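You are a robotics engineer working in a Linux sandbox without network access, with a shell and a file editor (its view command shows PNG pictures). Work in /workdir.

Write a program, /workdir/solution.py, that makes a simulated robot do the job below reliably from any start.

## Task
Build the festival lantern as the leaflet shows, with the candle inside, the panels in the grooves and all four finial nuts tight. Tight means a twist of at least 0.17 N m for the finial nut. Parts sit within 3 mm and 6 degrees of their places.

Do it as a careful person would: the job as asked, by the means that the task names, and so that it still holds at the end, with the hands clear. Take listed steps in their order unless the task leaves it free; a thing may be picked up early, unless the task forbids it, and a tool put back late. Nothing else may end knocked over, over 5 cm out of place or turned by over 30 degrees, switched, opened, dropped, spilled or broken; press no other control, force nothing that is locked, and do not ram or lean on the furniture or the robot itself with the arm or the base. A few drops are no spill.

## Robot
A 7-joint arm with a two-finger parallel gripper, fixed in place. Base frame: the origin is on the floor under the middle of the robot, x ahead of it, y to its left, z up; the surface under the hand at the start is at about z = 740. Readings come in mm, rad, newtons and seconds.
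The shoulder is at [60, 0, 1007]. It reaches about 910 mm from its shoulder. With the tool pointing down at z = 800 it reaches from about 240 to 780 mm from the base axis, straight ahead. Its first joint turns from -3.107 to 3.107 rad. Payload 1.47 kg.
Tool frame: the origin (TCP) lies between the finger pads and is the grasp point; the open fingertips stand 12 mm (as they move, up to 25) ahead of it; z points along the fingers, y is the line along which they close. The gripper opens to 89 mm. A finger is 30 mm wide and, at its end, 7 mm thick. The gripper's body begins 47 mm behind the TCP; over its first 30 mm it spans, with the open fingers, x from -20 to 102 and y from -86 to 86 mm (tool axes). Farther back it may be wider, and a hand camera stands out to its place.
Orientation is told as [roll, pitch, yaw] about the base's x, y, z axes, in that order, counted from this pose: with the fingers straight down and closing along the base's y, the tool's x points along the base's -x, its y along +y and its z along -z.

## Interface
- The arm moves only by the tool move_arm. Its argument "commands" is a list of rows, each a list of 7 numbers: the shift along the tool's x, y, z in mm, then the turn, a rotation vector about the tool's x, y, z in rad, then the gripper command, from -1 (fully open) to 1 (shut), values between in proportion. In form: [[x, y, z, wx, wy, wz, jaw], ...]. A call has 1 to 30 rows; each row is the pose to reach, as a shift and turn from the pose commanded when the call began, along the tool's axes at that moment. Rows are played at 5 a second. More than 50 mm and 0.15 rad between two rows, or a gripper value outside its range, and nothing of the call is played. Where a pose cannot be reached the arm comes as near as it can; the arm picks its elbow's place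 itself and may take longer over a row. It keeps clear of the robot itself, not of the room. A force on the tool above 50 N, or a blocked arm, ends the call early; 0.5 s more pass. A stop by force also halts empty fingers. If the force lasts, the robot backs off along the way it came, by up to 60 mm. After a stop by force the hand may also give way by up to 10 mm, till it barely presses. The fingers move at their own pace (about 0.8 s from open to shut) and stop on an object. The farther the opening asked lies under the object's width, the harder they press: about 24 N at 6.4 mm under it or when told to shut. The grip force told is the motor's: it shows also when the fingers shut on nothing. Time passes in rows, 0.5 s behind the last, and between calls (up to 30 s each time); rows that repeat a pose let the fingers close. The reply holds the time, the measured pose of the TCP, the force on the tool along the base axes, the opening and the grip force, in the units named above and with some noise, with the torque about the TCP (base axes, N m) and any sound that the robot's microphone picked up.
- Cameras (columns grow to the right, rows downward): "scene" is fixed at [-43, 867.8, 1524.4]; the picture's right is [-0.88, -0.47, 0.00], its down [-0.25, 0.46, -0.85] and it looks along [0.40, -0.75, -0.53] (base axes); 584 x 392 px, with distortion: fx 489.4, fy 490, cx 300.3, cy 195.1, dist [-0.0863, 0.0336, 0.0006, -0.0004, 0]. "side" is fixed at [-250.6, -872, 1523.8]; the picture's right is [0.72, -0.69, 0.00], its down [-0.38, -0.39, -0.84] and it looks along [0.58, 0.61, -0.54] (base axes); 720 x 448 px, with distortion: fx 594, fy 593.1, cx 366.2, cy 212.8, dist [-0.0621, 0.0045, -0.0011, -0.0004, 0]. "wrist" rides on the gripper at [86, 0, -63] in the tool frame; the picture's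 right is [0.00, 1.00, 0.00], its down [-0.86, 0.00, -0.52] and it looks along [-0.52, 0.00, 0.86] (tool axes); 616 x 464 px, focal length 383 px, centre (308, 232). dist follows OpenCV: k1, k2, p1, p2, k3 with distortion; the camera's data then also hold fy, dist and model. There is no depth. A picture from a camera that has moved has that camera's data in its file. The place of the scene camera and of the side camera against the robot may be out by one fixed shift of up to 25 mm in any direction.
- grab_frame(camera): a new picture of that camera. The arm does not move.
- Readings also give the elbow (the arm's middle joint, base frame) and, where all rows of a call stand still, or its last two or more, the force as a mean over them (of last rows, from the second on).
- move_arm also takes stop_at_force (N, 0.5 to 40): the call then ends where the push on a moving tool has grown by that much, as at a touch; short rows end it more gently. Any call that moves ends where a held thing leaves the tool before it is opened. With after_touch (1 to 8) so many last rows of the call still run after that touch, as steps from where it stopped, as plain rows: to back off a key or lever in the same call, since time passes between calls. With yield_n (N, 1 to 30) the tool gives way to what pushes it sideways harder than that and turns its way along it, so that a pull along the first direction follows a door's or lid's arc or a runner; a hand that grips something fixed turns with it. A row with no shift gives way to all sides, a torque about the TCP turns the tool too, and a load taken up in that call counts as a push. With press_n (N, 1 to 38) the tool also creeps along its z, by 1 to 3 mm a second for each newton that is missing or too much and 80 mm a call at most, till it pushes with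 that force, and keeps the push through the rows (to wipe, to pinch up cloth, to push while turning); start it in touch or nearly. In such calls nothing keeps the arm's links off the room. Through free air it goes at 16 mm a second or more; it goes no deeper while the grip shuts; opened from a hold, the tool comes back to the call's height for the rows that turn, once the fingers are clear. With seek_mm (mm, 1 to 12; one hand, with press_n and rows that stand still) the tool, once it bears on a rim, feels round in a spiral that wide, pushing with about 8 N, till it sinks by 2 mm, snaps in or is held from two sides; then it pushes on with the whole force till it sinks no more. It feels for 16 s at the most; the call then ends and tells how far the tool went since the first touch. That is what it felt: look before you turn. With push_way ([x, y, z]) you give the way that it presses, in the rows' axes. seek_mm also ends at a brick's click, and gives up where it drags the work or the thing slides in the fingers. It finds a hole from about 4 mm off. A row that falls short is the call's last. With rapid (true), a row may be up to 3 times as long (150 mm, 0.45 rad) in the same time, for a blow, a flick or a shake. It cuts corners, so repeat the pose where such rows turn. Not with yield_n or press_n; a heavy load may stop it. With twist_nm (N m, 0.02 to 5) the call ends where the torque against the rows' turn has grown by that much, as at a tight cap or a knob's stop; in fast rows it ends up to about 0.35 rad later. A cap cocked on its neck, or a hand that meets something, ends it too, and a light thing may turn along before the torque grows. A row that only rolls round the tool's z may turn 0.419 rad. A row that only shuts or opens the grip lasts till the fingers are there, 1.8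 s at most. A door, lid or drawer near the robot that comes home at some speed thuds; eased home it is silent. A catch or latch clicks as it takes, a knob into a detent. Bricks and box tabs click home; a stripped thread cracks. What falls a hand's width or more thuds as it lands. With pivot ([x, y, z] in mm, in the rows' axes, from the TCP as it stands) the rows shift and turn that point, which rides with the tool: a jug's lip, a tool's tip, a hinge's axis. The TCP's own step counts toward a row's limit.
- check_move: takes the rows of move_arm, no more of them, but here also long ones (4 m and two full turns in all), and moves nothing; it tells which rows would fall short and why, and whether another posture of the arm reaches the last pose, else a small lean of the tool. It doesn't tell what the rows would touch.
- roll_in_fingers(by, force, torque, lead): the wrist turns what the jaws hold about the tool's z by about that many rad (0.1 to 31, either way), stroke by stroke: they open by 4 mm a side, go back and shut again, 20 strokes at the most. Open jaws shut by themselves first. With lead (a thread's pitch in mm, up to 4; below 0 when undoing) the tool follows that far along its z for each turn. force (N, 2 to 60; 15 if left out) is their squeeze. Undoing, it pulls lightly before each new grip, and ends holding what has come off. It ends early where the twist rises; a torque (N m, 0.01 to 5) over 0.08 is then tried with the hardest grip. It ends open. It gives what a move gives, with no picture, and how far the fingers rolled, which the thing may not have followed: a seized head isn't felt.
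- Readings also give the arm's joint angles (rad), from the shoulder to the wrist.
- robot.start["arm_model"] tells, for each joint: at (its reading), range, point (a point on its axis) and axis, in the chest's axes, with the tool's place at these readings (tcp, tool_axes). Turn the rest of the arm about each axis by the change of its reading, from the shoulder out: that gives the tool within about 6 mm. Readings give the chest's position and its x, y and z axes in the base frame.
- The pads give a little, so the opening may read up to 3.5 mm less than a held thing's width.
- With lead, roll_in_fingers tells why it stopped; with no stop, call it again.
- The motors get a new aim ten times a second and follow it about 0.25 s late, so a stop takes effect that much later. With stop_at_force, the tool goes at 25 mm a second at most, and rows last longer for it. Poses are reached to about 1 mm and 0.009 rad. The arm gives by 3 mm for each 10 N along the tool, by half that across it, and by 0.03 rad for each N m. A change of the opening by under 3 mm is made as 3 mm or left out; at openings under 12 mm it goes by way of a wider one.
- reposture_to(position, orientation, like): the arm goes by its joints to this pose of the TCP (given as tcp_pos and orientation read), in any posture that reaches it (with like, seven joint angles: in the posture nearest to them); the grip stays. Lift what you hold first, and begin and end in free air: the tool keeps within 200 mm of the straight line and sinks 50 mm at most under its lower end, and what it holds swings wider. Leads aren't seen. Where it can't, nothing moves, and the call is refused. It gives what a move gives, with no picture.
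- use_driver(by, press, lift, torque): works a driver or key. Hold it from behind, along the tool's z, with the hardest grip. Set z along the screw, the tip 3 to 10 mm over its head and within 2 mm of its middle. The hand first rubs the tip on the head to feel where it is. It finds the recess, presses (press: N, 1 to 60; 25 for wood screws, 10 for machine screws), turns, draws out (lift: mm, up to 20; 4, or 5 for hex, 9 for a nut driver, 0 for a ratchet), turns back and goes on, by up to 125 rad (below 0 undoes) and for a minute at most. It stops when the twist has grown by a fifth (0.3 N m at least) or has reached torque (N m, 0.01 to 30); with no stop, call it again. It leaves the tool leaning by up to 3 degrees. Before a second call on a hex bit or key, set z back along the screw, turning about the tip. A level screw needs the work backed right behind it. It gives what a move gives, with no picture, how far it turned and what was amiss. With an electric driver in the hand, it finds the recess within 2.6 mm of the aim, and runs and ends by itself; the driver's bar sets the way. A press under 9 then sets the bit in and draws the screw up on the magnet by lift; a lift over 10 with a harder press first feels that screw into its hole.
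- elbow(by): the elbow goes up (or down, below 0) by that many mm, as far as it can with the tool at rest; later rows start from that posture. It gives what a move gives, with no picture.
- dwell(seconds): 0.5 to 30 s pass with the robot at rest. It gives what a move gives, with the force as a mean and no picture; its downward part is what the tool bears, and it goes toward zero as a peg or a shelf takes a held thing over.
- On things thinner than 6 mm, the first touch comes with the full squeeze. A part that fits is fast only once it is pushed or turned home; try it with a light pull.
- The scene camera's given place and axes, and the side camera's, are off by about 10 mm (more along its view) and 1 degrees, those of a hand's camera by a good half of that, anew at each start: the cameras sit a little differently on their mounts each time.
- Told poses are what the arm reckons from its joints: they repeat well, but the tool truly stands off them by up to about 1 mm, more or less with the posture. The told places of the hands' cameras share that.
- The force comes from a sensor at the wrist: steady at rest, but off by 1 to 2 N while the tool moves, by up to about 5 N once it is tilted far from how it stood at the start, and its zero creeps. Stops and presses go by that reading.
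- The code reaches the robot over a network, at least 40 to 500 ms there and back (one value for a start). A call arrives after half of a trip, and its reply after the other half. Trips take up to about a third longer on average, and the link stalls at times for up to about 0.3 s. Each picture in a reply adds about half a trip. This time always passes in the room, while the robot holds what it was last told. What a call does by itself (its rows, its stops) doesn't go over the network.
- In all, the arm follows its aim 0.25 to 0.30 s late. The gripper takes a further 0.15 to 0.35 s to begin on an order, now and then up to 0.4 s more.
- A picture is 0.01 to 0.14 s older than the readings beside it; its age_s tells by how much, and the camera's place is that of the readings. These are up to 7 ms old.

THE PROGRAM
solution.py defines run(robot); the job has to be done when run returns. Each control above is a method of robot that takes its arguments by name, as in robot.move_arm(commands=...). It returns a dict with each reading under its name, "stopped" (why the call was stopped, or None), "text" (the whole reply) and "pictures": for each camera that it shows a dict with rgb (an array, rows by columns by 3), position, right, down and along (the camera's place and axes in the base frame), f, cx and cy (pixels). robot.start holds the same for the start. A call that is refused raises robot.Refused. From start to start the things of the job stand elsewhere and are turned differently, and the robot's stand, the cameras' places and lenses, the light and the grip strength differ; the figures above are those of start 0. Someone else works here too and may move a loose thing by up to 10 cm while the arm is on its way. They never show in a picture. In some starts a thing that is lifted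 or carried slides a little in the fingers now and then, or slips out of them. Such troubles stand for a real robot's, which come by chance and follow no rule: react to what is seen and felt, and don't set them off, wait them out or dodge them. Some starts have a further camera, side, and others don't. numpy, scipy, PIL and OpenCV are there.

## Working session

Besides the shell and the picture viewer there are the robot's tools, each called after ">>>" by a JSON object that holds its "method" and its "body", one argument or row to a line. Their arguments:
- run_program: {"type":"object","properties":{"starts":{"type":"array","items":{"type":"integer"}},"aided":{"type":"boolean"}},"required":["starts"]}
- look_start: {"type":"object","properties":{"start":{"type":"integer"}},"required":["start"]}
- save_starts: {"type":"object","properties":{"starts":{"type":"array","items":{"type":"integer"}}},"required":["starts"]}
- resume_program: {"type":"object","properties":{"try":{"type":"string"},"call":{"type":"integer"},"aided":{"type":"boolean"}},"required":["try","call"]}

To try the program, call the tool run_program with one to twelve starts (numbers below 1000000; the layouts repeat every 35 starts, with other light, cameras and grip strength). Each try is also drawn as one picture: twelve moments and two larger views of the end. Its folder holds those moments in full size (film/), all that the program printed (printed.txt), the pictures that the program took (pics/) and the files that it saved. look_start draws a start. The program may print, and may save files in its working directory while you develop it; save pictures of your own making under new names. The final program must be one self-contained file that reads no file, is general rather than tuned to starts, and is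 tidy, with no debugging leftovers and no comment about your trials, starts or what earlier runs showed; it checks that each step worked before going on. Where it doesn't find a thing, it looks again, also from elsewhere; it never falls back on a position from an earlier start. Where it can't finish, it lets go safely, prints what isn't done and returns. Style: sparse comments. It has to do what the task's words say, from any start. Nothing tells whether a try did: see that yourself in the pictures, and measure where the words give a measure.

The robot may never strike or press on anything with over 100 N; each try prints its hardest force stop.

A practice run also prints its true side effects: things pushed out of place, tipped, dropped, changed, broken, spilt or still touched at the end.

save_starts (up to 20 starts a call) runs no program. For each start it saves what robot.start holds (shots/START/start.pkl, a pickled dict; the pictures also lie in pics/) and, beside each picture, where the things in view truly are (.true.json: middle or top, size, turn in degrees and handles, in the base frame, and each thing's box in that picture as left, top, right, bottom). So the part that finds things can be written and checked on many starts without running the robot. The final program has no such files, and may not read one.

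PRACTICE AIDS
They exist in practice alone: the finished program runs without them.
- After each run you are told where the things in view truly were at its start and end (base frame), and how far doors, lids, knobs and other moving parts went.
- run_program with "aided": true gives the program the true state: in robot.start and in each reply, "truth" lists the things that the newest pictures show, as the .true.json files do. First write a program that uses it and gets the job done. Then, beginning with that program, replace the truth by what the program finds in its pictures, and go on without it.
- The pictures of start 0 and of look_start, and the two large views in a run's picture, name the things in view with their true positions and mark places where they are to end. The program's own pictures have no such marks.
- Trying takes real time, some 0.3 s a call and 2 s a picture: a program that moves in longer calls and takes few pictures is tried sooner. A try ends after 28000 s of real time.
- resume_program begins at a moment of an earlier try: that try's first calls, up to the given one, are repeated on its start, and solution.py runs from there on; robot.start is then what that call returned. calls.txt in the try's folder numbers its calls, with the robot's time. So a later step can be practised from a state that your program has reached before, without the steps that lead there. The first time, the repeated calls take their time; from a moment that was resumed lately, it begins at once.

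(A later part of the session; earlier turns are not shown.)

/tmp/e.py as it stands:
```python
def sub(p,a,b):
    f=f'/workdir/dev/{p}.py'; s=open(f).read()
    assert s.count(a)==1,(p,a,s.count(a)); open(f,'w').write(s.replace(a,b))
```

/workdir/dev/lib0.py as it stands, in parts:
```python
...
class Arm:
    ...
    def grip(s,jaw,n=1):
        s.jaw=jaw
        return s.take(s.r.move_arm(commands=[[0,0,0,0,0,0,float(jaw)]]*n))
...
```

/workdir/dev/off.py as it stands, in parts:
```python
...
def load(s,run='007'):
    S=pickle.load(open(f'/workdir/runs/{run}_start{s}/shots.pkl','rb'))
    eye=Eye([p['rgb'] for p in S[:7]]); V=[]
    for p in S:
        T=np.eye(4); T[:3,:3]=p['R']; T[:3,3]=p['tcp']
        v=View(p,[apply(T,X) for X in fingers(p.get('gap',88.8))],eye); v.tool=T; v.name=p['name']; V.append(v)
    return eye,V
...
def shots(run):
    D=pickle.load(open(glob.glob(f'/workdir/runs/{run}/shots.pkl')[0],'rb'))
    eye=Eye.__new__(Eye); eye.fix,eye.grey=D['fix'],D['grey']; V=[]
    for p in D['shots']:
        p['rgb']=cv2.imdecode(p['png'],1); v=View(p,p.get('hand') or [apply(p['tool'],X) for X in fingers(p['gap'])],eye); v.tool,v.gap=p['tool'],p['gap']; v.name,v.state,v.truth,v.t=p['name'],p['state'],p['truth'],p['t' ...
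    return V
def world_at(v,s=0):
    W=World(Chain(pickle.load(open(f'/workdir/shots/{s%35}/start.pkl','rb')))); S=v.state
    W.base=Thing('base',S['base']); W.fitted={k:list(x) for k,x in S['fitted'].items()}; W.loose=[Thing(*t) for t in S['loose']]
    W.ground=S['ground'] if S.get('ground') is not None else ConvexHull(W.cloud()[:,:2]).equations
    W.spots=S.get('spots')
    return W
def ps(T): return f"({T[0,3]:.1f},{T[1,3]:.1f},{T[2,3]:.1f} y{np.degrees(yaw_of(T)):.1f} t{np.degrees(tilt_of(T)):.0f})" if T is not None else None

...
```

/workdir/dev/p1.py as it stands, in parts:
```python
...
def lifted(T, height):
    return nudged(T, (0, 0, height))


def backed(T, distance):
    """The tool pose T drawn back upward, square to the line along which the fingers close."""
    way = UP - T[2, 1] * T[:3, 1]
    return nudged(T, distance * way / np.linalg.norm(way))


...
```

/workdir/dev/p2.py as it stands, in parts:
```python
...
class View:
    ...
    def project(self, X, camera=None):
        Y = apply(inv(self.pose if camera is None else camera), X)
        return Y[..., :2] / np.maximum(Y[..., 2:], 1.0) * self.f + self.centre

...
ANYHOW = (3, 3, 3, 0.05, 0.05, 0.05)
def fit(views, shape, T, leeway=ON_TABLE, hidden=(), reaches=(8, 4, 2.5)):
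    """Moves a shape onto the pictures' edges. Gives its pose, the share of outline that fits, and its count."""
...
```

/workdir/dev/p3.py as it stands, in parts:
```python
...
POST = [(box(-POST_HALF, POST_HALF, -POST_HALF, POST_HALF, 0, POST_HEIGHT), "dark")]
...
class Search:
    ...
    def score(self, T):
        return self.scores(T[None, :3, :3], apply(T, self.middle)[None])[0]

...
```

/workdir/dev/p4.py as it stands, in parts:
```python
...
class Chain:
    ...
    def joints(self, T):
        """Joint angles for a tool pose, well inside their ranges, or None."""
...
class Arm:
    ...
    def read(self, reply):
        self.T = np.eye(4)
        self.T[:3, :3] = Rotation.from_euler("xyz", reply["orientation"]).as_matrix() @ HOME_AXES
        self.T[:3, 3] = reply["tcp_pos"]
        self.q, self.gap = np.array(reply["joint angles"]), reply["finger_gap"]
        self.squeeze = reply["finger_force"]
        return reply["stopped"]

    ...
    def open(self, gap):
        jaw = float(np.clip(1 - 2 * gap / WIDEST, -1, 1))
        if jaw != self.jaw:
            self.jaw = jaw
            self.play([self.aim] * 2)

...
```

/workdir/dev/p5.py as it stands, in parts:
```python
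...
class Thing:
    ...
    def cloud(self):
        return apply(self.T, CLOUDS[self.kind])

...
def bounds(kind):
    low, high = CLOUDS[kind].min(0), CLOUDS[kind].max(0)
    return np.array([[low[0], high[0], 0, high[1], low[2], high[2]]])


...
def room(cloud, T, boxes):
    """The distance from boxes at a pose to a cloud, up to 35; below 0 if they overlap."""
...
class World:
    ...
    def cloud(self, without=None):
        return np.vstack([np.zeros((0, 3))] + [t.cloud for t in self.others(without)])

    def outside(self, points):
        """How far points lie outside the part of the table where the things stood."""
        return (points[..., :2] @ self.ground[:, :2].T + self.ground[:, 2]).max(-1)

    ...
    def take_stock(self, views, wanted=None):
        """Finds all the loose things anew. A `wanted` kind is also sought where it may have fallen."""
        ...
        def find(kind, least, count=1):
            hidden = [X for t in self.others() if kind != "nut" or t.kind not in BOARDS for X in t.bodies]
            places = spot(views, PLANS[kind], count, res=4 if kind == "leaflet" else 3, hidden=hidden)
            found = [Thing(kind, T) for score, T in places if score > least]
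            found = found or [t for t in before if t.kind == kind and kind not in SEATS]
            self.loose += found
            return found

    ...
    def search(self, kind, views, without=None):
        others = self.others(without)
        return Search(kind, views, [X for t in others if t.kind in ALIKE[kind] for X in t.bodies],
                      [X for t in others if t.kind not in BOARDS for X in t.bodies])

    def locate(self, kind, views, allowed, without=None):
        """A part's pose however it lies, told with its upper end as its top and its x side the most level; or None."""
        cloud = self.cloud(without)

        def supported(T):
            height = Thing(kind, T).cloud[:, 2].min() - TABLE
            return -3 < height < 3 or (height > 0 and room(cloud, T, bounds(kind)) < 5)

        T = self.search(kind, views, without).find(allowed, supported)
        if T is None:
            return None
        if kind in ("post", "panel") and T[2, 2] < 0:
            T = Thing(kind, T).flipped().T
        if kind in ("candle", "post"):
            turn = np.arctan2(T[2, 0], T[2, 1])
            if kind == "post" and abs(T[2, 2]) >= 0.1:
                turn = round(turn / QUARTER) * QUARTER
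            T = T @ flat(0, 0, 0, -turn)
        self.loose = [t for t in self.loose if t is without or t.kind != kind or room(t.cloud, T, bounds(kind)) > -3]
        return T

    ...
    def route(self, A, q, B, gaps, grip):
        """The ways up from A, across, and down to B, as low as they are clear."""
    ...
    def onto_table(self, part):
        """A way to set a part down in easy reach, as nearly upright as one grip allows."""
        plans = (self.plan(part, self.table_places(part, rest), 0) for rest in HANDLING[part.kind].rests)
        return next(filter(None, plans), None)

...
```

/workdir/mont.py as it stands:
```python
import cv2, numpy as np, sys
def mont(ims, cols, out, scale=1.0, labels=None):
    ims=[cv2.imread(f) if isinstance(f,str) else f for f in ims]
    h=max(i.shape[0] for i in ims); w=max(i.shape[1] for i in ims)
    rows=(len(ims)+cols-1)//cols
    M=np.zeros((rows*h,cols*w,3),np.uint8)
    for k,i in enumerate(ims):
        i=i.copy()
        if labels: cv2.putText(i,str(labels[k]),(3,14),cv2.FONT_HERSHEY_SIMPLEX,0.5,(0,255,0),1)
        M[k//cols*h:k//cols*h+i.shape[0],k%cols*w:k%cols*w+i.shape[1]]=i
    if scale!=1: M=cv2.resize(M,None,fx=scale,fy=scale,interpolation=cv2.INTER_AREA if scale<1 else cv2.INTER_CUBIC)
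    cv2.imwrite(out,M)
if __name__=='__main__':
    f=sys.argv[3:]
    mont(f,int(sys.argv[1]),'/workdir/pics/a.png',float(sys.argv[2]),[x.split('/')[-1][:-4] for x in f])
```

```bash
cd /workdir && cat > /tmp/t_ph.py <<'EOF'
exec(open('/workdir/dev/off.py').read())
import re
for f in sorted(glob.glob('/workdir/runs/0[2-4]*/log.txt')):
    run=f.split('/')[-2]
    if int(run[:3])<23: continue
    hits=[(int(m.group(1)),m.group(2)) for m in re.finditer(r'locate (\d+) (post|panel) \(',open(f).read())][:4]
    if not hits or not os.path.exists(f'/workdir/runs/{run}/shots.pkl'): continue
    try: V=shots(run)
    except Exception as e: print(run,e); continue
    s=int(run.split('start')[1])
    for n,kind in hits:
        v=V[n-1]; name=v.name
        k=n-1
        while k>0 and V[k-1].name==name and n-k<(11 if name=='survey' else 6): k-=1
        views=V[k:n]; W=world_at(v,s)
        truth=[q for u in views for q in (u.truth or []) if kind in q['name'] and 'holder' not in q['name']]
        without=None
        if name=='survey':
            W.take_stock(views); allowed=lambda P: W.outside(P)<150
        else:
            c=[t for t in W.loose if t.kind==kind and (t.astray or not t.upright)]
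            if not c: continue
            without=c[0]; allowed=lambda P: np.linalg.norm(P-without.middle,axis=1)<100
        before=list(W.loose); T=W.locate(kind,views,allowed,without); W.loose=before
        if T is None: continue
        out=[]
        W.loose=[t for t in before if t is not without]+[Thing(kind,T)]
        for t in before:
            if t.kind==kind and t is not without:
                real=any(np.linalg.norm(np.array(q['centre'])-t.middle)<6 for q in truth)
                out.append(f"{'real' if real else 'PHAN'} room {room(t.cloud,T,bounds(kind)):.0f} score {W.search(kind,views,t).score(t.T):.2f}")
        print(run,n,name,kind,ps(T),'|',' | '.join(out),flush=True)
EOF
timeout 560 python3 /tmp/t_ph.py
```

```text
024_start0 18 ? panel (511.0,-47.2,741.5 y-123.5 t90) | real room 35 score -0.13 | real room 35 score -0.06 | real room 35 score 0.00
024_start0 22 ? panel (422.1,-15.9,741.5 y56.1 t90) | real room 35 score -0.19 | real room 35 score -0.05 | real room 35 score 0.00
027_start68 30 survey post (528.5,479.3,740.0 y134.7 t0) | real room 35 score 0.49 | real room 35 score 0.47 | real room 35 score 0.49
041_start63 33 survey post (191.7,509.2,749.8 y48.2 t90) | real room 35 score 0.53 | real room 35 score 0.41
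041_start63 37 examine post (266.5,443.5,749.8 y-132.5 t90) | real room 35 score 0.64 | real room 35 score 0.41
041_start63 45 examine post (193.1,511.0,749.8 y47.4 t90) | real room 35 score 0.34
041_start63 53 examine post (266.7,443.6,749.8 y-132.2 t90) | 
041_start67 33 survey post (140.3,569.1,752.6 y132.9 t3) | PHAN room 18 score 0.03 | real room 35 score 0.51 | real room 8 score 0.49
041_start67 39 examine post (132.1,539.4,749.4 y177.2 t25) | PHAN room -2 score -0.25 | real room 35 score 0.61 | real room -0 score 0.47
041_start67 45 examine post (140.5,546.5,748.9 y130.3 t18) | PHAN room 5 score -0.11 | real room 35 score 0.62 | real room 2 score 0.46
```

```bash
cd /workdir && ls runs/041_start63 runs/041_start63/film | head -50; grep -v recheck runs/041_start63/log.txt | cut -c1-220 | sed -n 10,50p
```

```text
runs/041_start63:
calls.txt
film
film.png
log.txt
pics
printed.txt
shots.pkl
solution.py
states.pkl

runs/041_start63/film:
00_0s.png
01_24s.png
02_83s.png
03_115s.png
04_147s.png
05_215s.png
06_280s.png
07_390s.png
08_488s.png
09_603s.png
10_836s.png
11_889s.png
[124s c72]   lantern 19 (418.5,415.6,740.0 y29.6 t0) d0.4 share 0.97/260
[136s c75]   lower True high 0.1 [436.4 481.4 844.1] [0.1 0.2 0.2] gap 20.0
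[136s c75] in 0.1 bias [0. 0. 0.]
[148s c84] examine 21 post (215.1,545.3,752.0 y144.7 t0) [215.1 545.3 802. ] TRUE [215.0, 545.0, 802.0] y145.0 t0
[161s c91] take post (215.1,545.3,834.0 y54.7 t180) leave (483.5,397.6,844.0 y29.7 t180) early 0 gap 20.0 grip 28.3
[163s c92] stop: stopped in row 5: the held thing left the tool; the commanded pose is now the measured one
[164s c93] !! SETBACK in travel the post has left the fingers (243.5,505.4,891.2 y51.0 t180) gap 34.7
[186s c115]   lantern 29 (417.9,415.7,740.0 y29.7 t0) d0.2 share 0.88/378
[201s c127]   locate 33 post (191.7,509.2,749.8 y48.2 t90) [229.  475.9 749.8] TRUE [229.0, 477.0, 750.0] y49.0 t90
[201s c127] survey 33 base (418.1,415.6,740.0 y29.7 t0) leaflet(658,520) roof(401,720) post rack(263,552) nut board(734,156) panel rack(605,198) post(311,562) post(253,600) panel(658,251) panel(623,216) panel(587,180) pa
[226s c139]   locate 37 post (266.5,443.5,749.8 y-132.5 t90) [229.6 477.3 749.8] TRUE [229.0, 477.0, 750.0] y49.0 t90
[226s c139] examine 37 post (266.5,443.5,749.8 y-132.5 t90) [229.6 477.3 749.8] TRUE [229.0, 477.0, 750.0] y49.0 t90
[238s c145] examine 39 post (312.7,562.4,752.0 y52.7 t0) [312.7 562.4 802. ] TRUE [312.0, 562.0, 802.0] y55.0 t0
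[252s c152] take post (312.7,562.4,834.0 y-37.3 t180) leave (483.5,397.6,844.0 y29.7 t180) early 0 gap 20.0 grip 27.9
[258s c155]   lantern 41 (418.3,415.5,740.0 y29.7 t0) d0.4 share 0.86/167
[270s c158]   lower True high 0.2 [483.8 397.9 844.2] [-0.2  0.   0.4] gap 20.0
[270s c158] in 0.2 bias [0. 0. 0.]
[291s c173]   locate 45 post (193.1,511.0,749.8 y47.4 t90) [230.  477.1 749.8] TRUE [229.0, 477.0, 750.0] y49.0 t90
[291s c173] examine 45 post (193.1,511.0,749.8 y47.4 t90) [230.  477.1 749.8] TRUE [229.0, 477.0, 750.0] y49.0 t90
[303s c179] examine 47 post (255.2,602.4,752.0 y-35.3 t0) [255.2 602.4 802. ] TRUE [255.0, 602.0, 802.0] y-35.0 t0
[316s c186] take post (255.2,602.4,834.0 y144.7 t180) leave (352.6,433.5,844.0 y119.7 t180) early 0 gap 20.0 grip 27.7
[321s c189]   lantern 49 (417.7,415.6,740.0 y29.8 t0) d0.5 share 0.91/225
[333s c192]   lower True high -0.4 [352.8 433.5 843.6] [-0.4 -0.1  0.5] gap 20.0
[333s c192] in -0.4 bias [0. 0. 0.]
[355s c207]   locate 53 post (266.7,443.6,749.8 y-132.2 t90) [229.6 477.2 749.8] TRUE [229.0, 477.0, 750.0] y49.0 t90
[355s c207] examine 53 post (266.7,443.6,749.8 y-132.2 t90) [229.6 477.2 749.8] TRUE [229.0, 477.0, 750.0] y49.0 t90
[374s c211]   lower True high 0.7 [229.7 477.7 784.4] [-0.2  0.5  0.3] gap 0.0
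[381s c213] dragged post 0 [273.6 401.  749.8] [273.8 401.2 806.7]
[397s c227]   locate 57 post (310.3,367.7,749.8 y-132.7 t90) [273.6 401.6 749.8] TRUE [273.0, 402.0, 750.0] y47.0 t90
[397s c227] examine 57 post (310.3,367.7,749.8 y-132.7 t90) [273.6 401.6 749.8] TRUE [273.0, 402.0, 750.0] y47.0 t90
[416s c235] take post (260.1,414.0,771.5 y137.3 t150) leave (361.3,551.1,808.3 y-30.7 t120) early 0 gap 20.0 grip 27.4
[427s c238]   drift [0.31, 0.06, -0.55, 0.04, 0.42, -0.19, -0.16] [50.1, 277.9, 1114.0]
[432s c239]   lower True high -0.2 [361.5 551.1 808.1] [-0.4  0.   0.3] gap 20.0
[434s c241] set down (380.0,540.0,740.0 y59.3 t0)
[444s c249] examine 60 post (380.0,540.1,740.0 y-120.7 t0) [380.  540.1 790. ] TRUE [380.0, 540.0, 790.0] y-31.0 t180
[457s c256] take post (380.0,540.1,822.0 y149.3 t180) leave (400.1,350.1,844.0 y-60.3 t180) early 0 gap 20.0 grip 27.9
[469s c259]   drift [0.28, 0.0, -0.29, 0.0, 0.02, 0.0, -0.01] [103.0, 49.9, 1297.0]
[469s c260]   lantern 62 (418.0,415.4,740.0 y29.7 t0) d0.2 share 0.90/223
[481s c263]   lower True high -0.5 [400.4 350.5 843.5] [0.  0.  0.3] gap 20.0
[481s c263] in -0.5 bias [0. 0. 0.]
[492s c272] examine 64 panel (550.2,145.5,752.0 y134.1 t0) [550.2 145.5 799. ] TRUE [550.0, 146.0, 799.0] y-46.0 t1
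```

```bash
cd /workdir && sed -i 's/W.loose=\[t for t in before if t is not without\]+\[Thing(kind,T)\]/pass/; s/if int(run\[:3\])<23/if int(run[:3])<27/' /tmp/t_ph.py && timeout 500 python3 /tmp/t_ph.py; python3 -c "
import json
for x in json.load(open('/workdir/shots/0/pics/000_scene.true.json'))['things']: print(x)" | cut -c1-330 | head -30
```

```text
027_start68 30 survey post (528.5,479.3,740.0 y134.7 t0) | real room 35 score 0.49 | real room 35 score 0.47 | real room 35 score 0.49
041_start63 33 survey post (191.7,509.2,749.8 y48.2 t90) | real room 35 score 0.53 | real room 35 score 0.41
041_start63 37 examine post (266.5,443.5,749.8 y-132.5 t90) | real room 35 score 0.64 | real room 35 score 0.41
041_start63 45 examine post (193.1,511.0,749.8 y47.4 t90) | real room 35 score 0.34
041_start63 53 examine post (266.7,443.6,749.8 y-132.2 t90) | 
041_start67 33 survey post (140.3,569.1,752.6 y132.9 t3) | PHAN room 18 score 0.07 | real room 35 score 0.51 | real room 8 score 0.63
041_start67 39 examine post (132.1,539.4,749.4 y177.2 t25) | PHAN room -2 score -0.14 | real room 35 score 0.59 | real room -0 score 0.52
041_start67 45 examine post (140.5,546.5,748.9 y130.3 t18) | PHAN room 5 score -0.16 | real room 35 score 0.62 | real room 2 score 0.48
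{'name': 'lantern base', 'centre': [532.0, -158.0, 810.0], 'size': [138.0, 138.0, 141.0], 'yaw': -65.0, 'tilt': 0, 'foot_top_z': [740.0, 881.0], 'box': [260, 152, 311, 217]}
{'name': 'electric candle', 'centre': [382.0, -17.0, 774.0], 'size': [38.0, 38.0, 68.0], 'yaw': -77.0, 'tilt': 0, 'foot_top_z': [740.0, 808.0], 'box': [303, 224, 318, 249]}
{'name': 'lantern roof', 'centre': [608.0, 44.0, 767.0], 'size': [138.0, 138.0, 55.0], 'yaw': 6.0, 'tilt': 0, 'foot_top_z': [740.0, 795.0], 'box': [188, 212, 259, 255]}
{'name': 'grooved post', 'centre': [402.0, 249.0, 802.0], 'size': [20.0, 20.0, 100.0], 'yaw': -53.0, 'tilt': 0, 'foot_top_z': [752.0, 852.0], 'box': [239, 266, 252, 308]}
{'name': 'grooved post', 'centre': [444.0, 193.0, 802.0], 'size': [20.0, 20.0, 100.0], 'yaw': 37.0, 'tilt': 0, 'foot_top_z': [752.0, 852.0], 'box': [238, 245, 249, 267]}
{'name': 'grooved post', 'centre': [346.0, 207.0, 802.0], 'size': [20.0, 20.0, 100.0], 'yaw': 127.0, 'tilt': 0, 'foot_top_z': [752.0, 852.0], 'box': [273, 262, 284, 304]}
{'name': 'grooved post', 'centre': [388.0, 151.0, 802.0], 'size': [20.0, 20.0, 100.0], 'yaw': -143.0, 'tilt': 0, 'foot_top_z': [752.0, 852.0], 'box': [269, 242, 280, 283]}
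{'name': 'lantern panel', 'centre': [416.0, -360.0, 799.0], 'size': [83.0, 3.0, 94.0], 'yaw': -92.0, 'tilt': 1, 'foot_top_z': [752.0, 846.0], 'box': [344, 146, 358, 184]}
{'name': 'lantern panel', 'centre': [466.0, -362.0, 799.0], 'size': [83.0, 3.0, 94.0], 'yaw': -92.0, 'tilt': 1, 'foot_top_z': [752.0, 846.0], 'box': [330, 143, 343, 180]}
{'name': 'lantern panel', 'centre': [516.0, -363.0, 799.0], 'size': [83.0, 3.0, 94.0], 'yaw': -92.0, 'tilt': 1, 'foot_top_z': [752.0, 846.0], 'box': [315, 139, 330, 176]}
{'name': 'lantern panel', 'centre': [566.0, -365.0, 799.0], 'size': [83.0, 3.0, 94.0], 'yaw': -92.0, 'tilt': 1, 'foot_top_z': [752.0, 846.0], 'box': [301, 136, 315, 169]}
{'name': 'finial nut', 'centre': [381.0, -240.0, 752.0], 'size': [24.0, 24.0, 24.0], 'yaw': -67.0, 'tilt': 0, 'foot_top_z': [740.0, 764.0], 'box': [341, 196, 350, 205]}
{'name': 'finial nut', 'centre': [302.0, -323.0, 752.0], 'size': [24.0, 24.0, 24.0], 'yaw': 16.0, 'tilt': 0, 'foot_top_z': [740.0, 764.0], 'box': [377, 189, 385, 198]}
{'name': 'finial nut', 'centre': [323.0, -380.0, 752.0], 'size': [24.0, 24.0, 24.0], 'yaw': 130.0, 'tilt': 0, 'foot_top_z': [740.0, 764.0], 'box': [377, 180, 385, 187]}
{'name': 'finial nut', 'centre': [334.0, -259.0, 752.0], 'size': [24.0, 24.0, 24.0], 'yaw': 106.0, 'tilt': 0, 'foot_top_z': [740.0, 764.0], 'box': [359, 197, 367, 205]}
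{'name': 'panel holder', 'centre': [492.0, -363.0, 753.0], 'size': [100.0, 190.0, 26.0], 'yaw': -92.0, 'tilt': 0, 'foot_top_z': [740.0, 766.0], 'box': [295, 159, 362, 190]}
```

```bash
cd /workdir && cat > /tmp/t_end.py <<'EOF'
exec(open('/workdir/dev/off.py').read())
V=shots('041_start63')
ims=[]
for ks,p in (((45,46),(255.2,602.4,852)),((58,59,60),(380,540.1,840)),((37,38),(312.7,562.4,852))):
    for k in ks:
        v=V[k]; u=v.project(np.array([p]))[0].astype(int)
        c=v.rgb[max(0,u[1]-36):u[1]+44,max(0,u[0]-40):u[0]+40,::-1]
        c=np.clip((c/255.)**0.6*300,0,255).astype(np.uint8)
        c=cv2.resize(c,(400,400),interpolation=cv2.INTER_CUBIC); cv2.putText(c,str(k),(5,20),0,.7,(0,255,0),2); ims.append(c)
ims.append(ims[0]*0)
cv2.imwrite('/tmp/ends.png',np.vstack([np.hstack(ims[:4]),np.hstack(ims[4:8])]))
EOF
python3 /tmp/t_end.py
```

```text
(no output)
```

View /tmp/ends.png

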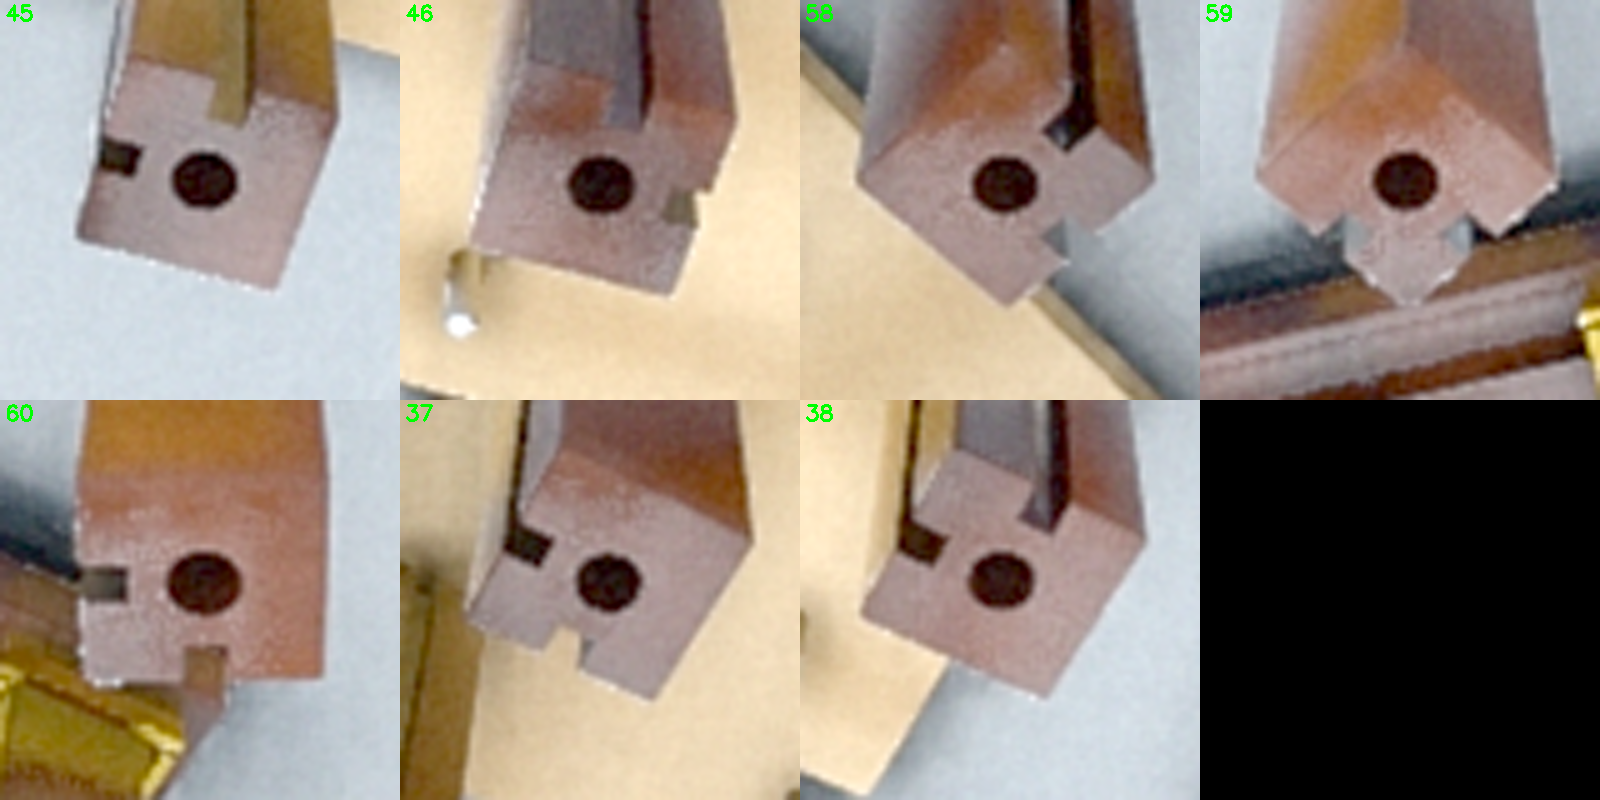

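```bash
cd /workdir && cat > /tmp/t_end2.py <<'EOF'
exec(open('/workdir/dev/off.py').read())
V=shots('024_start0')
ims=[V[k].rgb[:,:,::-1] for k in (18,19,20)]
V=shots('041_start63')
ims+=[V[k].rgb[:,:,::-1] for k in (62,63,4)]
cv2.imwrite('/tmp/ends2.png',np.vstack([np.hstack(ims[:3]),np.hstack(ims[3:])]))
EOF
python3 /tmp/t_end2.py
```

```text
(no output)
```

View /tmp/ends2.png

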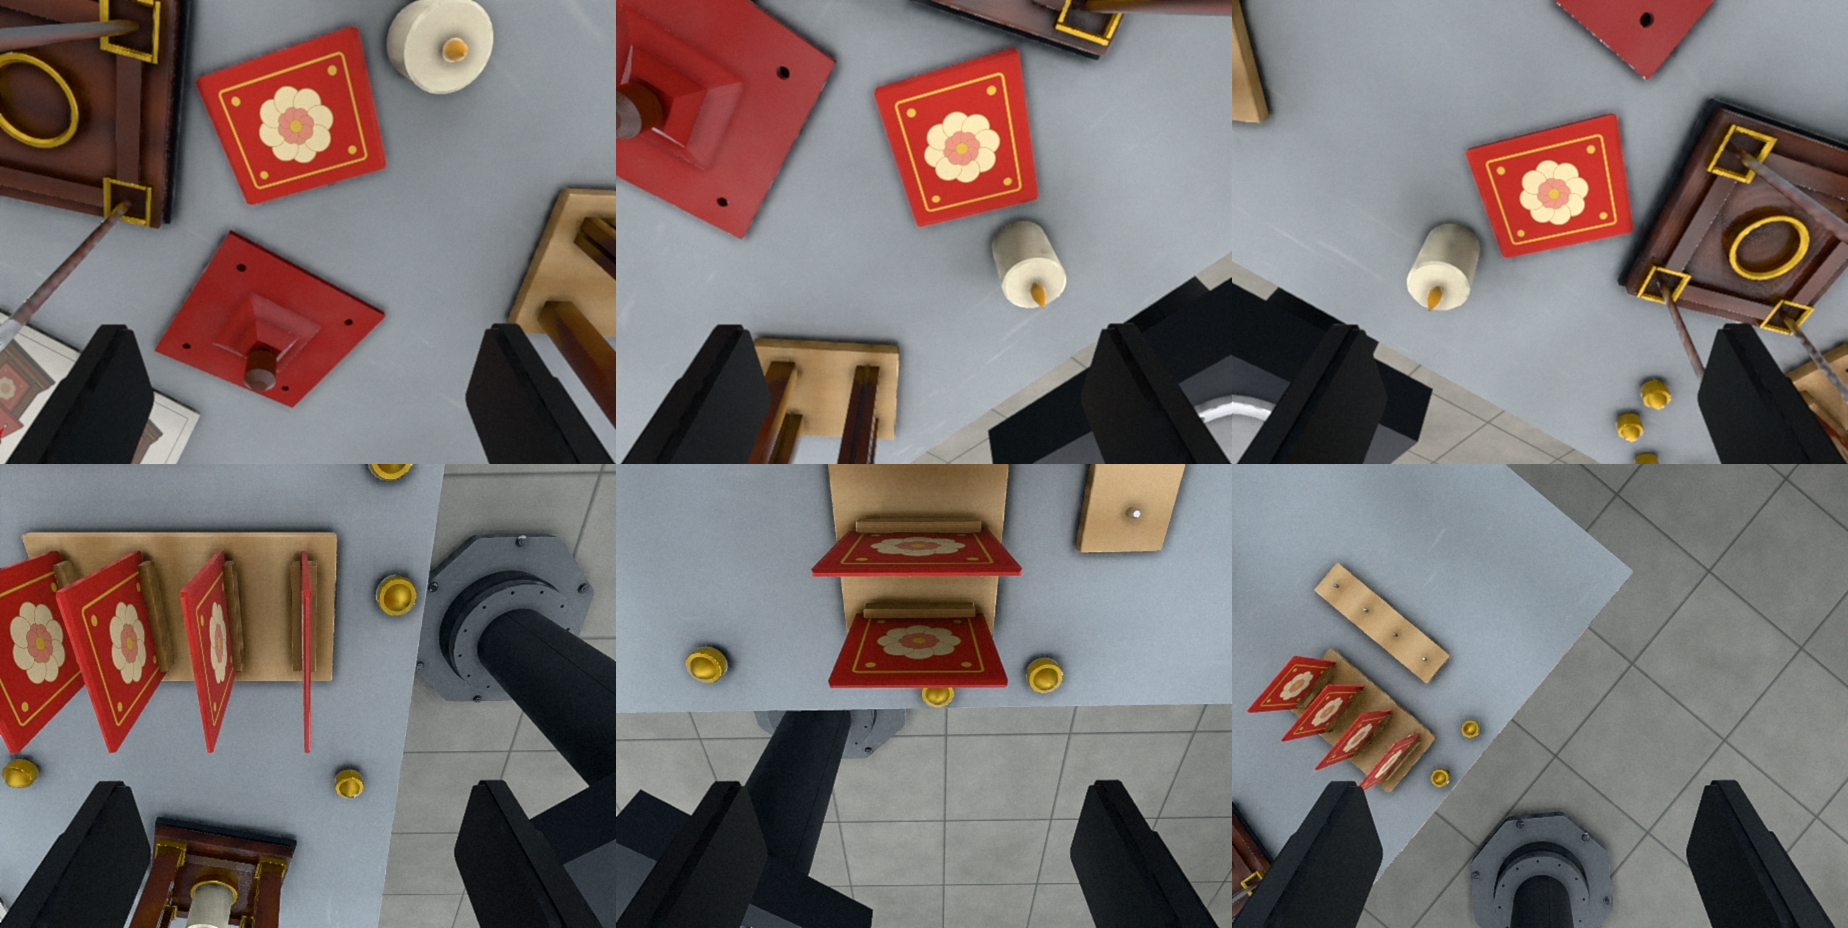

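```bash
cd /workdir && cat > /tmp/ed.py <<'EOF'
exec(open('/tmp/e.py').read())
sub('p5','''        T = self.search(kind, views, without).find(allowed, supported)
''','''        def left_by_it(t):
            near = t is not without and t.kind == kind == "post" and room(t.cloud, T, bounds(kind)) < 30
            return near and self.search(kind, views, t).score(t.T) < 0.2

        T = self.search(kind, views, without).find(allowed, supported)
''')
sub('p5','''        self.loose = [t for t in self.loose if t is without or t.kind != kind or room(t.cloud, T, bounds(kind)) > -3]
''','''        self.loose = [t for t in self.loose if not left_by_it(t)]
''')
EOF
python3 /tmp/ed.py
cat > /tmp/t_67.py <<'EOF'
exec(open('/workdir/dev/off.py').read())
V=shots('041_start67')
W=world_at(V[32],67); W.take_stock(V[22:33],'post')
print([(t.kind,ps(t.T),t.astray) for t in W.loose if t.kind=='post'])
part=[t for t in W.loose if t.astray][0]
for views in (V[33:39],V[39:45]):
    T=W.locate('post',views,lambda P:np.linalg.norm(P-part.middle,axis=1)<100,part); part.T=T
    print(ps(T),part.middle,[(ps(t.T),t.astray) for t in W.loose if t.kind=='post'])
    S=W.search('post',views,part)
    Tt=[t for t in V[45].state['loose'] if t[0]=='post' and t[2]][0][1]
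    print(' true',ps(Tt),S.score(Tt),fit(views,POST,Tt,ANYHOW,S.alike,(5,4,2.5))[1:],' found',S.score(T),fit(views,POST,T,ANYHOW,S.alike,(5,4,2.5))[1:])
part.T=Tt
plan=W.onto_table(part); print(ps(plan.take),ps(plan.leave))
W.loose.remove(part)
A=backed(plan.take,25)
r=W.route(A,W.chain.joints(A),lifted(plan.leave,40),(20,20),plan.grip)
for T in r[1]: print(ps(plan.grip.part(T).T),round(room(W.cloud(),plan.grip.part(T).T,bounds('post')),1))
EOF
python3 /tmp/t_67.py
```

```text
[('post', '(210.3,536.1,752.0 y40.5 t0)', False), ('post', '(164.9,589.3,752.0 y40.5 t0)', False), ('post', '(140.3,569.1,752.6 y132.9 t3)', True)]
(124.3,535.8,745.0 y156.9 t26) [136.04 554.14 789.96] [('(210.3,536.1,752.0 y40.5 t0)', False), ('(164.9,589.3,752.0 y40.5 t0)', False), ('(124.3,535.8,745.0 y156.9 t26)', True)]Traceback (most recent call last):
  File "/tmp/t_67.py", line 10, in <module>
    Tt=[t for t in V[45].state['loose'] if t[0]=='post' and t[2]][0][1]
       ~~~~~~~~~~~~~~~~~~~~~~~~~~~~~~~~~~~~~~~~~~~~~~~~~~~~~~~~~~^^^
IndexError: list index out of range
```

```bash
cd /workdir && sed -i "s/if t\[0\]=='post' and t\[2\]\]/if t[0]=='post' and tilt_of(t[1])>.3]/" /tmp/t_67.py && python3 /tmp/t_67.py
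```

```text
[('post', '(210.3,536.1,752.0 y40.5 t0)', False), ('post', '(164.9,589.3,752.0 y40.5 t0)', False), ('post', '(140.3,569.1,752.6 y132.9 t3)', True)]
(124.3,535.8,745.0 y156.9 t26) [136.04 554.14 789.96] [('(210.3,536.1,752.0 y40.5 t0)', False), ('(164.9,589.3,752.0 y40.5 t0)', False), ('(124.3,535.8,745.0 y156.9 t26)', True)]
 true (112.7,542.2,766.6 y127.1 t35) 0.415958502353766 (np.float64(0.5852017937219731), 261)  found 0.5828086535135906 (np.float64(0.24703087885985747), 104)
(112.5,541.9,766.7 y124.5 t35) [134.32 560.63 807.68] [('(210.3,536.1,752.0 y40.5 t0)', False), ('(164.9,589.3,752.0 y40.5 t0)', False), ('(112.5,541.9,766.7 y124.5 t35)', True)]
 true (112.7,542.2,766.6 y127.1 t35) 0.5790976988963592 (np.float64(0.615234375), 315)  found 0.5803759892781576 (np.float64(0.615234375), 315)
(140.5,567.2,836.7 y37.1 t177) (460.8,476.8,818.9 y19.5 t145)
(112.0,543.1,816.6 y127.1 t35) 18.8
(112.0,543.1,841.6 y127.1 t35) 33.1
(127.1,526.6,839.8 y125.6 t33) 33.1
(142.1,509.8,837.7 y124.2 t31) 34.8
(157.0,493.2,835.8 y122.9 t29) 32.1
(172.0,477.1,834.3 y121.6 t28) 32.0
(186.9,461.7,833.0 y120.3 t26) 35.0
(202.0,447.5,817.0 y119.2 t24) 35.0
(217.1,434.6,786.6 y118.1 t22) 35.0
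(232.5,423.4,786.3 y117.0 t21) 35.0
(247.9,413.9,786.2 y116.1 t19) 35.0
(263.6,406.4,786.2 y115.2 t17) 35.0
(279.5,401.0,786.4 y114.4 t16) 35.0
(295.5,397.8,786.6 y113.6 t14) 35.0
(311.7,396.7,786.9 y112.9 t13) 35.0
(328.0,397.8,787.3 y112.3 t11) 35.0
(344.3,401.0,787.7 y111.7 t10) 35.0
(360.7,406.2,788.1 y111.2 t8) 35.0
(377.1,413.2,788.6 y110.8 t7) 35.0
(393.4,421.7,788.9 y110.4 t6) 35.0
(409.4,431.7,789.3 y110.1 t4) 35.0
(425.2,442.8,789.6 y109.9 t3) 35.0
(440.6,454.8,804.7 y109.7 t2) 35.0
(455.6,467.3,804.9 y109.6 t1) 35.0
(470.0,480.0,805.0 y109.5 t0) 35.0
(470.0,480.0,790.0 y109.5 t0) 35.0
(470.0,480.0,780.0 y109.5 t0) 35.0
```

```bash
cd /workdir && cat dev/t_search.py; cat dev/p2.py
```

```text
exec(open('/workdir/dev/off.py').read())
import re,time
NAME={'post':'grooved post','panel':'lantern panel','candle':'electric candle','roof':'lantern roof'}
def cases(run,most=5):
    V=shots(run); s=int(run.split('start')[1]); seen={}
    for line in open(f'/workdir/runs/{run}/log.txt'):
        m=re.search(r'locate (\d+) (\w+)',line)
        if not m: continue
        n,kind=int(m[1]),m[2]; k=n-1
        while k>0 and V[k-1].name==V[n-1].name and n-k<11: k-=1
        views=V[k:n]; W=world_at(V[n-1],s)
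        known=[t for t in W.others() if t.kind==kind and not t.astray and (t.upright or kind=='x')]
        tr=[q for v in views for q in v.truth if q['name']==NAME[kind] and all(np.linalg.norm(t.middle[:2]-q['centre'][:2])>7 for t in known if t.T[2,3]>745)]
        if not tr: continue
        q=tr[-1]; key=(views[0].name,tuple(np.round(np.array(q['centre'])/8)))
        seen[key]=seen.get(key,0)+1
        if seen[key]>2: continue
        W.loose=[t for t in W.loose if not(t.kind==kind and (t.astray or t.T[2,3]<745))]
        yield n,kind,views,W,q
if __name__=='__main__':
  for run in sys.argv[1:]:
    for n,kind,views,W,q in cases(run):
        c=np.array(q['centre']); t=time.time()
        T=W.locate(kind,views,(lambda X:W.outside(X)<150) if views[0].name=='survey' else (lambda X:np.linalg.norm(X-c-[8,8,0],axis=1)<100))
        e=None if T is None else Thing(kind,T).middle-c
        print(run[:3],run[9:],n,views[0].name[:3],len(views),kind,'true',q['centre'],q['yaw'],q['tilt'],'err',None if e is None else e.round(1),'' if T is None else f"y{np.degrees(yaw_of(T)):.0f} t{np.degrees(tilt_of(T)):.0f} x{np.degrees(np.arcsin(T[2,0])):.0f}",f'{time.time()-t:.0f}s',flush=True)


# ---------------------------------------------------------------- pictures

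class Eye:
    """The hand's camera: the correction of its told pose, and the table's colour as it shows it."""

    def __init__(self, pictures):
        self.fix = np.eye(4)
        greys = sorted((c for c in map(table_colour, pictures) if c is not None), key=lambda c: c[0] / c[2])
        self.grey = np.median(greys[:3], 0)


def table_colour(rgb):
    px = rgb[:320:4, ::4].reshape(-1, 3).astype(float)
    top = px.max(1)
    plain = px[(top - px.min(1) < 0.28 * top) & (top > 80)]
    if len(plain) < 200:
        return None
    cool = plain[:, 2] / plain[:, 0]
    return np.median(plain[cool >= np.median(cool)], 0)


class View:
    """A picture, with the bodies of the fingers and of what they hold."""

    def __init__(self, pic, hand, eye):
        self.eye, self.hand = eye, hand
        self.f, self.centre = pic["f"], np.array([pic["cx"], pic["cy"]]) - 0.5
        axes = np.array([pic["right"], pic["down"], pic["along"]]).T
        self.told = pose(pic["position"], Rotation.from_matrix(axes).as_rotvec())
        here = table_colour(pic["rgb"])
        gain = 1.0 if here is None else np.clip(here.mean() / eye.grey.mean(), 0.75, 1.3)
        self.rgb = pic["rgb"]
        self.white = (eye.grey * gain).astype(np.float32)
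        self.h, self.w = self.rgb.shape[:2]
        self.maps = {}

    @property
    def pose(self):
        return self.told @ self.eye.fix

    def project(self, X, camera=None):
        Y = apply(inv(self.pose if camera is None else camera), X)
        return Y[..., :2] / np.maximum(Y[..., 2:], 1.0) * self.f + self.centre

    def rays(self, uv):
        d = (np.asarray(uv, float) - self.centre) / self.f
        return np.concatenate([d, np.ones_like(d[..., :1])], -1) @ self.pose[:3, :3].T

    def on_level(self, uv, z):
        d, o = self.rays(uv), self.pose[:3, 3]
        return o + d * (z - o[2]) / np.minimum(d[..., 2:], -1e-3)

    def map(self, name):
        """How much each pixel looks like a material: about 1 on it, 0 on the table."""
        if name not in self.maps:
            r, g, b = cv2.split(cv2.GaussianBlur(self.rgb.astype(np.float32), (0, 0), 0.6) / self.white)
            light = (r + g + b) / 3
            if name == "brass":
                m = 1.6 * (g - b) / (g + b + 0.2)
            elif name == "trim":
                m = 1.3 * (g - b)
            elif name == "red":
                m = 2.2 * (r - g) / (r + g + 0.2)
            elif name == "scarlet":
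                m = np.clip((r - g - 0.3) / 0.2, 0, 1)
            elif name == "brown":
                m = np.clip((0.8 - g) / 0.3, 0, 1) * np.clip(12 * (r - b) / (r + b + 0.1), 0, 1)
                m *= 1 - self.map("scarlet")
            elif name == "lantern":
                m = self.map("brown") + self.map("scarlet")
            elif name == "ivory":
                m = np.minimum(self.map("brass") / 0.05, (0.32 - self.map("brass")) / 0.08)
                m = np.clip(np.minimum(m, (g - 0.5) / 0.2), 0, 1)
            elif name == "cream":
                m = np.minimum(10 * (g - b) / (g + b + 0.2), 1) + np.clip(light - 1.1, 0, 0.5)
            elif name == "wood":
                m = np.clip(np.minimum(self.map("brass") / 0.25, (0.7 - self.map("brass")) / 0.2), 0, 1)
                m *= np.clip((0.7 - self.map("red")) / 0.25, 0, 1)
            elif name == "board":
                m = np.where((g < 0.6) & (self.map("red") > 0.3), np.float32(np.nan), self.map("wood"))
            elif name == "nut":
                m = np.clip((self.map("brass") - 0.45) / 0.3, 0, 1) * np.clip((g - 0.2) / 0.2, 0, 1)
            elif name == "wax":
                blown_out = np.clip((np.minimum(r * self.white[0], g * self.white[1]) - 242) / 8, 0, 1) * (b > 1)
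                m = np.maximum(np.clip((light - 1.05) / 0.2, 0, 1) * np.clip(self.map("brass") / 0.08, 0, 1), blown_out)
            elif name == "paper":
                m = np.clip((light - 1.02) / 0.12, 0, 1) * np.clip((0.3 - self.map("brass")) / 0.1, 0, 1)
            elif name == "print":
                m = np.maximum(self.map("paper"), 2 * self.map("red"))
            elif name == "table":
                m = np.clip((0.055 - np.abs(r - b) / (r + b + 0.1)) / 0.02, 0, 1) * (np.abs(light - 1) < 0.3)
            elif name == "gold":
                m = (r + g) / 2
            elif name == "shade":
                m = np.log(self.map("gold") + 0.15)
            elif name == "dark":
                m = 1.4 * (1 - g)
            elif name == "hole":
                m = 2 * (1 - r)
            self.maps[name] = m
        return self.maps[name]

    def sample(self, image, uv, border=np.nan):
        uv = uv.astype(np.float32)
        return cv2.remap(image, uv[..., 0], uv[..., 1], cv2.INTER_LINEAR,
                         borderMode=cv2.BORDER_CONSTANT, borderValue=(border,) * 3)

    def levels(self, material, X, hidden=()):
        """A material's level, from 0 to 1, at rows of points; nan where they are out of sight."""
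        image = np.where(self.covered(hidden) > 0, np.float32(np.nan), np.clip(self.map(material), 0, 1))
        return self.sample(image, self.project(X))

    def paint(self, polygons, grow=0):
        mask = np.zeros((self.h, self.w), np.uint8)
        for uv in polygons:
            hull = cv2.convexHull(np.clip(uv * 16, -2e5, 2e5).round().astype(np.int32))
            cv2.fillConvexPoly(mask, hull, 1, shift=4)
        return cv2.dilate(mask, np.ones((2 * grow + 1,) * 2, np.uint8)) if grow else mask

    def covered(self, bodies):
        """Pixels that the hand or the given bodies cover."""
        eye = self.pose
        ahead = [X for X in bodies if ((X - eye[:3, 3]) @ eye[:3, 2]).min() > 10]
        return self.paint(map(self.project, self.hand), 4) | self.paint(map(self.project, ahead), 2)


def fingertip(gap):
    return np.interp(gap, [0, 4, 13, 24, 36, 44, 55, 66.7, 78, 88.8],
                     [24.2, 24.6, 24.9, 25.0, 24.3, 23.5, 21.7, 19.2, 16.0, 12.0])


def fingers(gap):
    y, z = gap / 2, fingertip(gap)
    one = np.vstack([box(-15, 15, y, y + 7, z, z), box(-17, 17, y, y + 24, z - 60, z - 60)])
    return [one, one * [1, -1, 1]]


def edge_points(view, shape, T, hidden, reach, spacing=3.0):
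    """Outline points of a shape (own frame), their normals, and where the picture has that edge."""
    uvs = [view.project(apply(T, corners)) for corners, _ in shape]
    covered = view.covered(hidden)
    steps = np.arange(-reach - 1.5, reach + 1.51, 0.5)
    out = []
    for material in sorted({m for _, m in shape if m}):
        X, N = [], []
        for (corners, m), uv in zip(shape, uvs):
            if m != material or np.abs(uv).max() > 5000:
                continue
            ring = cv2.convexHull(uv.astype(np.float32), returnPoints=False)[:, 0]
            ring = np.r_[ring, ring[0]]
            d = np.diff(uv[ring], axis=0)
            along = np.r_[0, np.cumsum(np.linalg.norm(d, axis=1) + 1e-9)]
            n = max(3, int(along[-1] / spacing))
            s = (np.arange(n) + 0.5) * along[-1] / n
            k = np.searchsorted(along, s) - 1
            length = (along[k + 1] - along[k])[:, None]
            t = (s - along[k])[:, None] / length
            X.append(corners[ring[k]] * (1 - t) + corners[ring[k + 1]] * t)
            N.append(d[k, ::-1] * [1, -1] / length)
        if not X:
            continue
        X, N = np.vstack(X), np.vstack(N)
        uv = view.project(apply(T, X))
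        solid = view.paint([u for (_, m), u in zip(shape, uvs) if m == material])
        other = view.paint([u for (_, m), u in zip(shape, uvs) if not m], 1)
        free = view.sample(solid, (uv + 2 * N)[None], 1)[0] == 0
        free &= view.sample(covered | other, uv[None], 1)[0] == 0
        if not free.any():
            continue
        X, N, uv = X[free], N[free], uv[free]
        line = uv[:, None] + steps[:, None] * N[:, None]
        side = N[:, None, ::-1] * [1, -1]
        profile = sum(view.sample(view.map(material), line + k * side) for k in (-1, 0, 1)) / 3
        seen = np.isfinite(profile).all(1)
        X, N, uv, profile = X[seen], N[seen], uv[seen], profile[seen]
        drop, at = profile[:, :-4] - profile[:, 4:], steps[2:-2]
        k = 1 + np.argmax((drop * (1 - 0.4 * (at / reach) ** 2))[:, 1:-1], 1)
        a, b, c = (drop[np.arange(len(k)), k + j] for j in (-1, 0, 1))
        offset = at[k] + 0.25 * np.clip((c - a) / np.maximum(2 * b - a - c, 1e-6), -2, 2)
        weight = np.clip((b - 0.06) / 0.14, 0, 1) * (b >= np.maximum(a, c) - 0.01)
        out.append((X, N, uv + offset[:, None] * N, weight))
    if not out:
        return np.zeros((0, 3)), np.zeros((0, 2)), np.zeros((0, 2)), np.zeros(0)
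    return tuple(np.concatenate(part) for part in zip(*out))


def misfit(view, T, edges, camera=None):
    X, N, found, _ = edges
    return ((found - view.project(apply(T, X), camera)) * N).sum(1)


ON_TABLE = (30, 30, 0, 0, 0, 0.3)
ROUND = (30, 30, 0, 0, 0, 0)
ANYHOW = (3, 3, 3, 0.05, 0.05, 0.05)


def fit(views, shape, T, leeway=ON_TABLE, hidden=(), reaches=(8, 4, 2.5)):
    """Moves a shape onto the pictures' edges. Gives its pose, the share of outline that fits, and its count."""
    leeway = np.array(leeway, float)
    free = leeway > 0
    x = np.zeros(free.sum() + 1)

    def placed(x):
        d = np.zeros(6)
        d[free] = x[:-1] * leeway[free]
        return nudged(T, d[:3], d[3:])

    for reach in reaches:
        edges = [edge_points(v, shape, placed(x), hidden, reach) for v in views]
        weight = np.concatenate([e[3] for e in edges])
        if weight.sum() < 8:
            return T, 0.0, 0

        def errors(x):
            P = placed(x)
            return np.concatenate([misfit(v, P, e) for v, e in zip(views, edges)]) - x[-1]

        x = robust_solve(errors, x, weight, np.r_[np.ones(len(x) - 1), 4.0], reach / 4)
    good = (np.abs(errors(x)) < 1.2) & (weight > 0.3)
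    return placed(x), good.mean(), int(good.sum())


def best_fit(views, shape, T, leeway, hidden):
    """The fit with the most outline behind it, from T and from places a little round it."""
    starts = [T] + [nudged(T, d) for d in lathe((4.5, 0), n=6)]
    return max((fit(views, shape, S, leeway, hidden) for S in starts), key=lambda f: f[2])


def robust_solve(errors, x, weight, prior, scale):
    """Least squares that discounts errors beyond `scale`, with a pull of each unknown toward zero."""
    for _ in range(2):
        e = errors(x)
        J = np.stack([(errors(x + step) - e) / 1e-4 for step in np.eye(len(x)) * 1e-4], 1)
        dx = np.zeros(len(x))
        for widen in (4, 2, 1, 1, 1, 1):
            w = weight / (1 + ((e + J @ dx) / (scale * widen)) ** 2)
            dx = -np.linalg.solve(J.T @ (J * w[:, None]) + np.diag(prior ** 2), J.T @ (w * e) + prior ** 2 * x)
        x = x + dx
    return x
```

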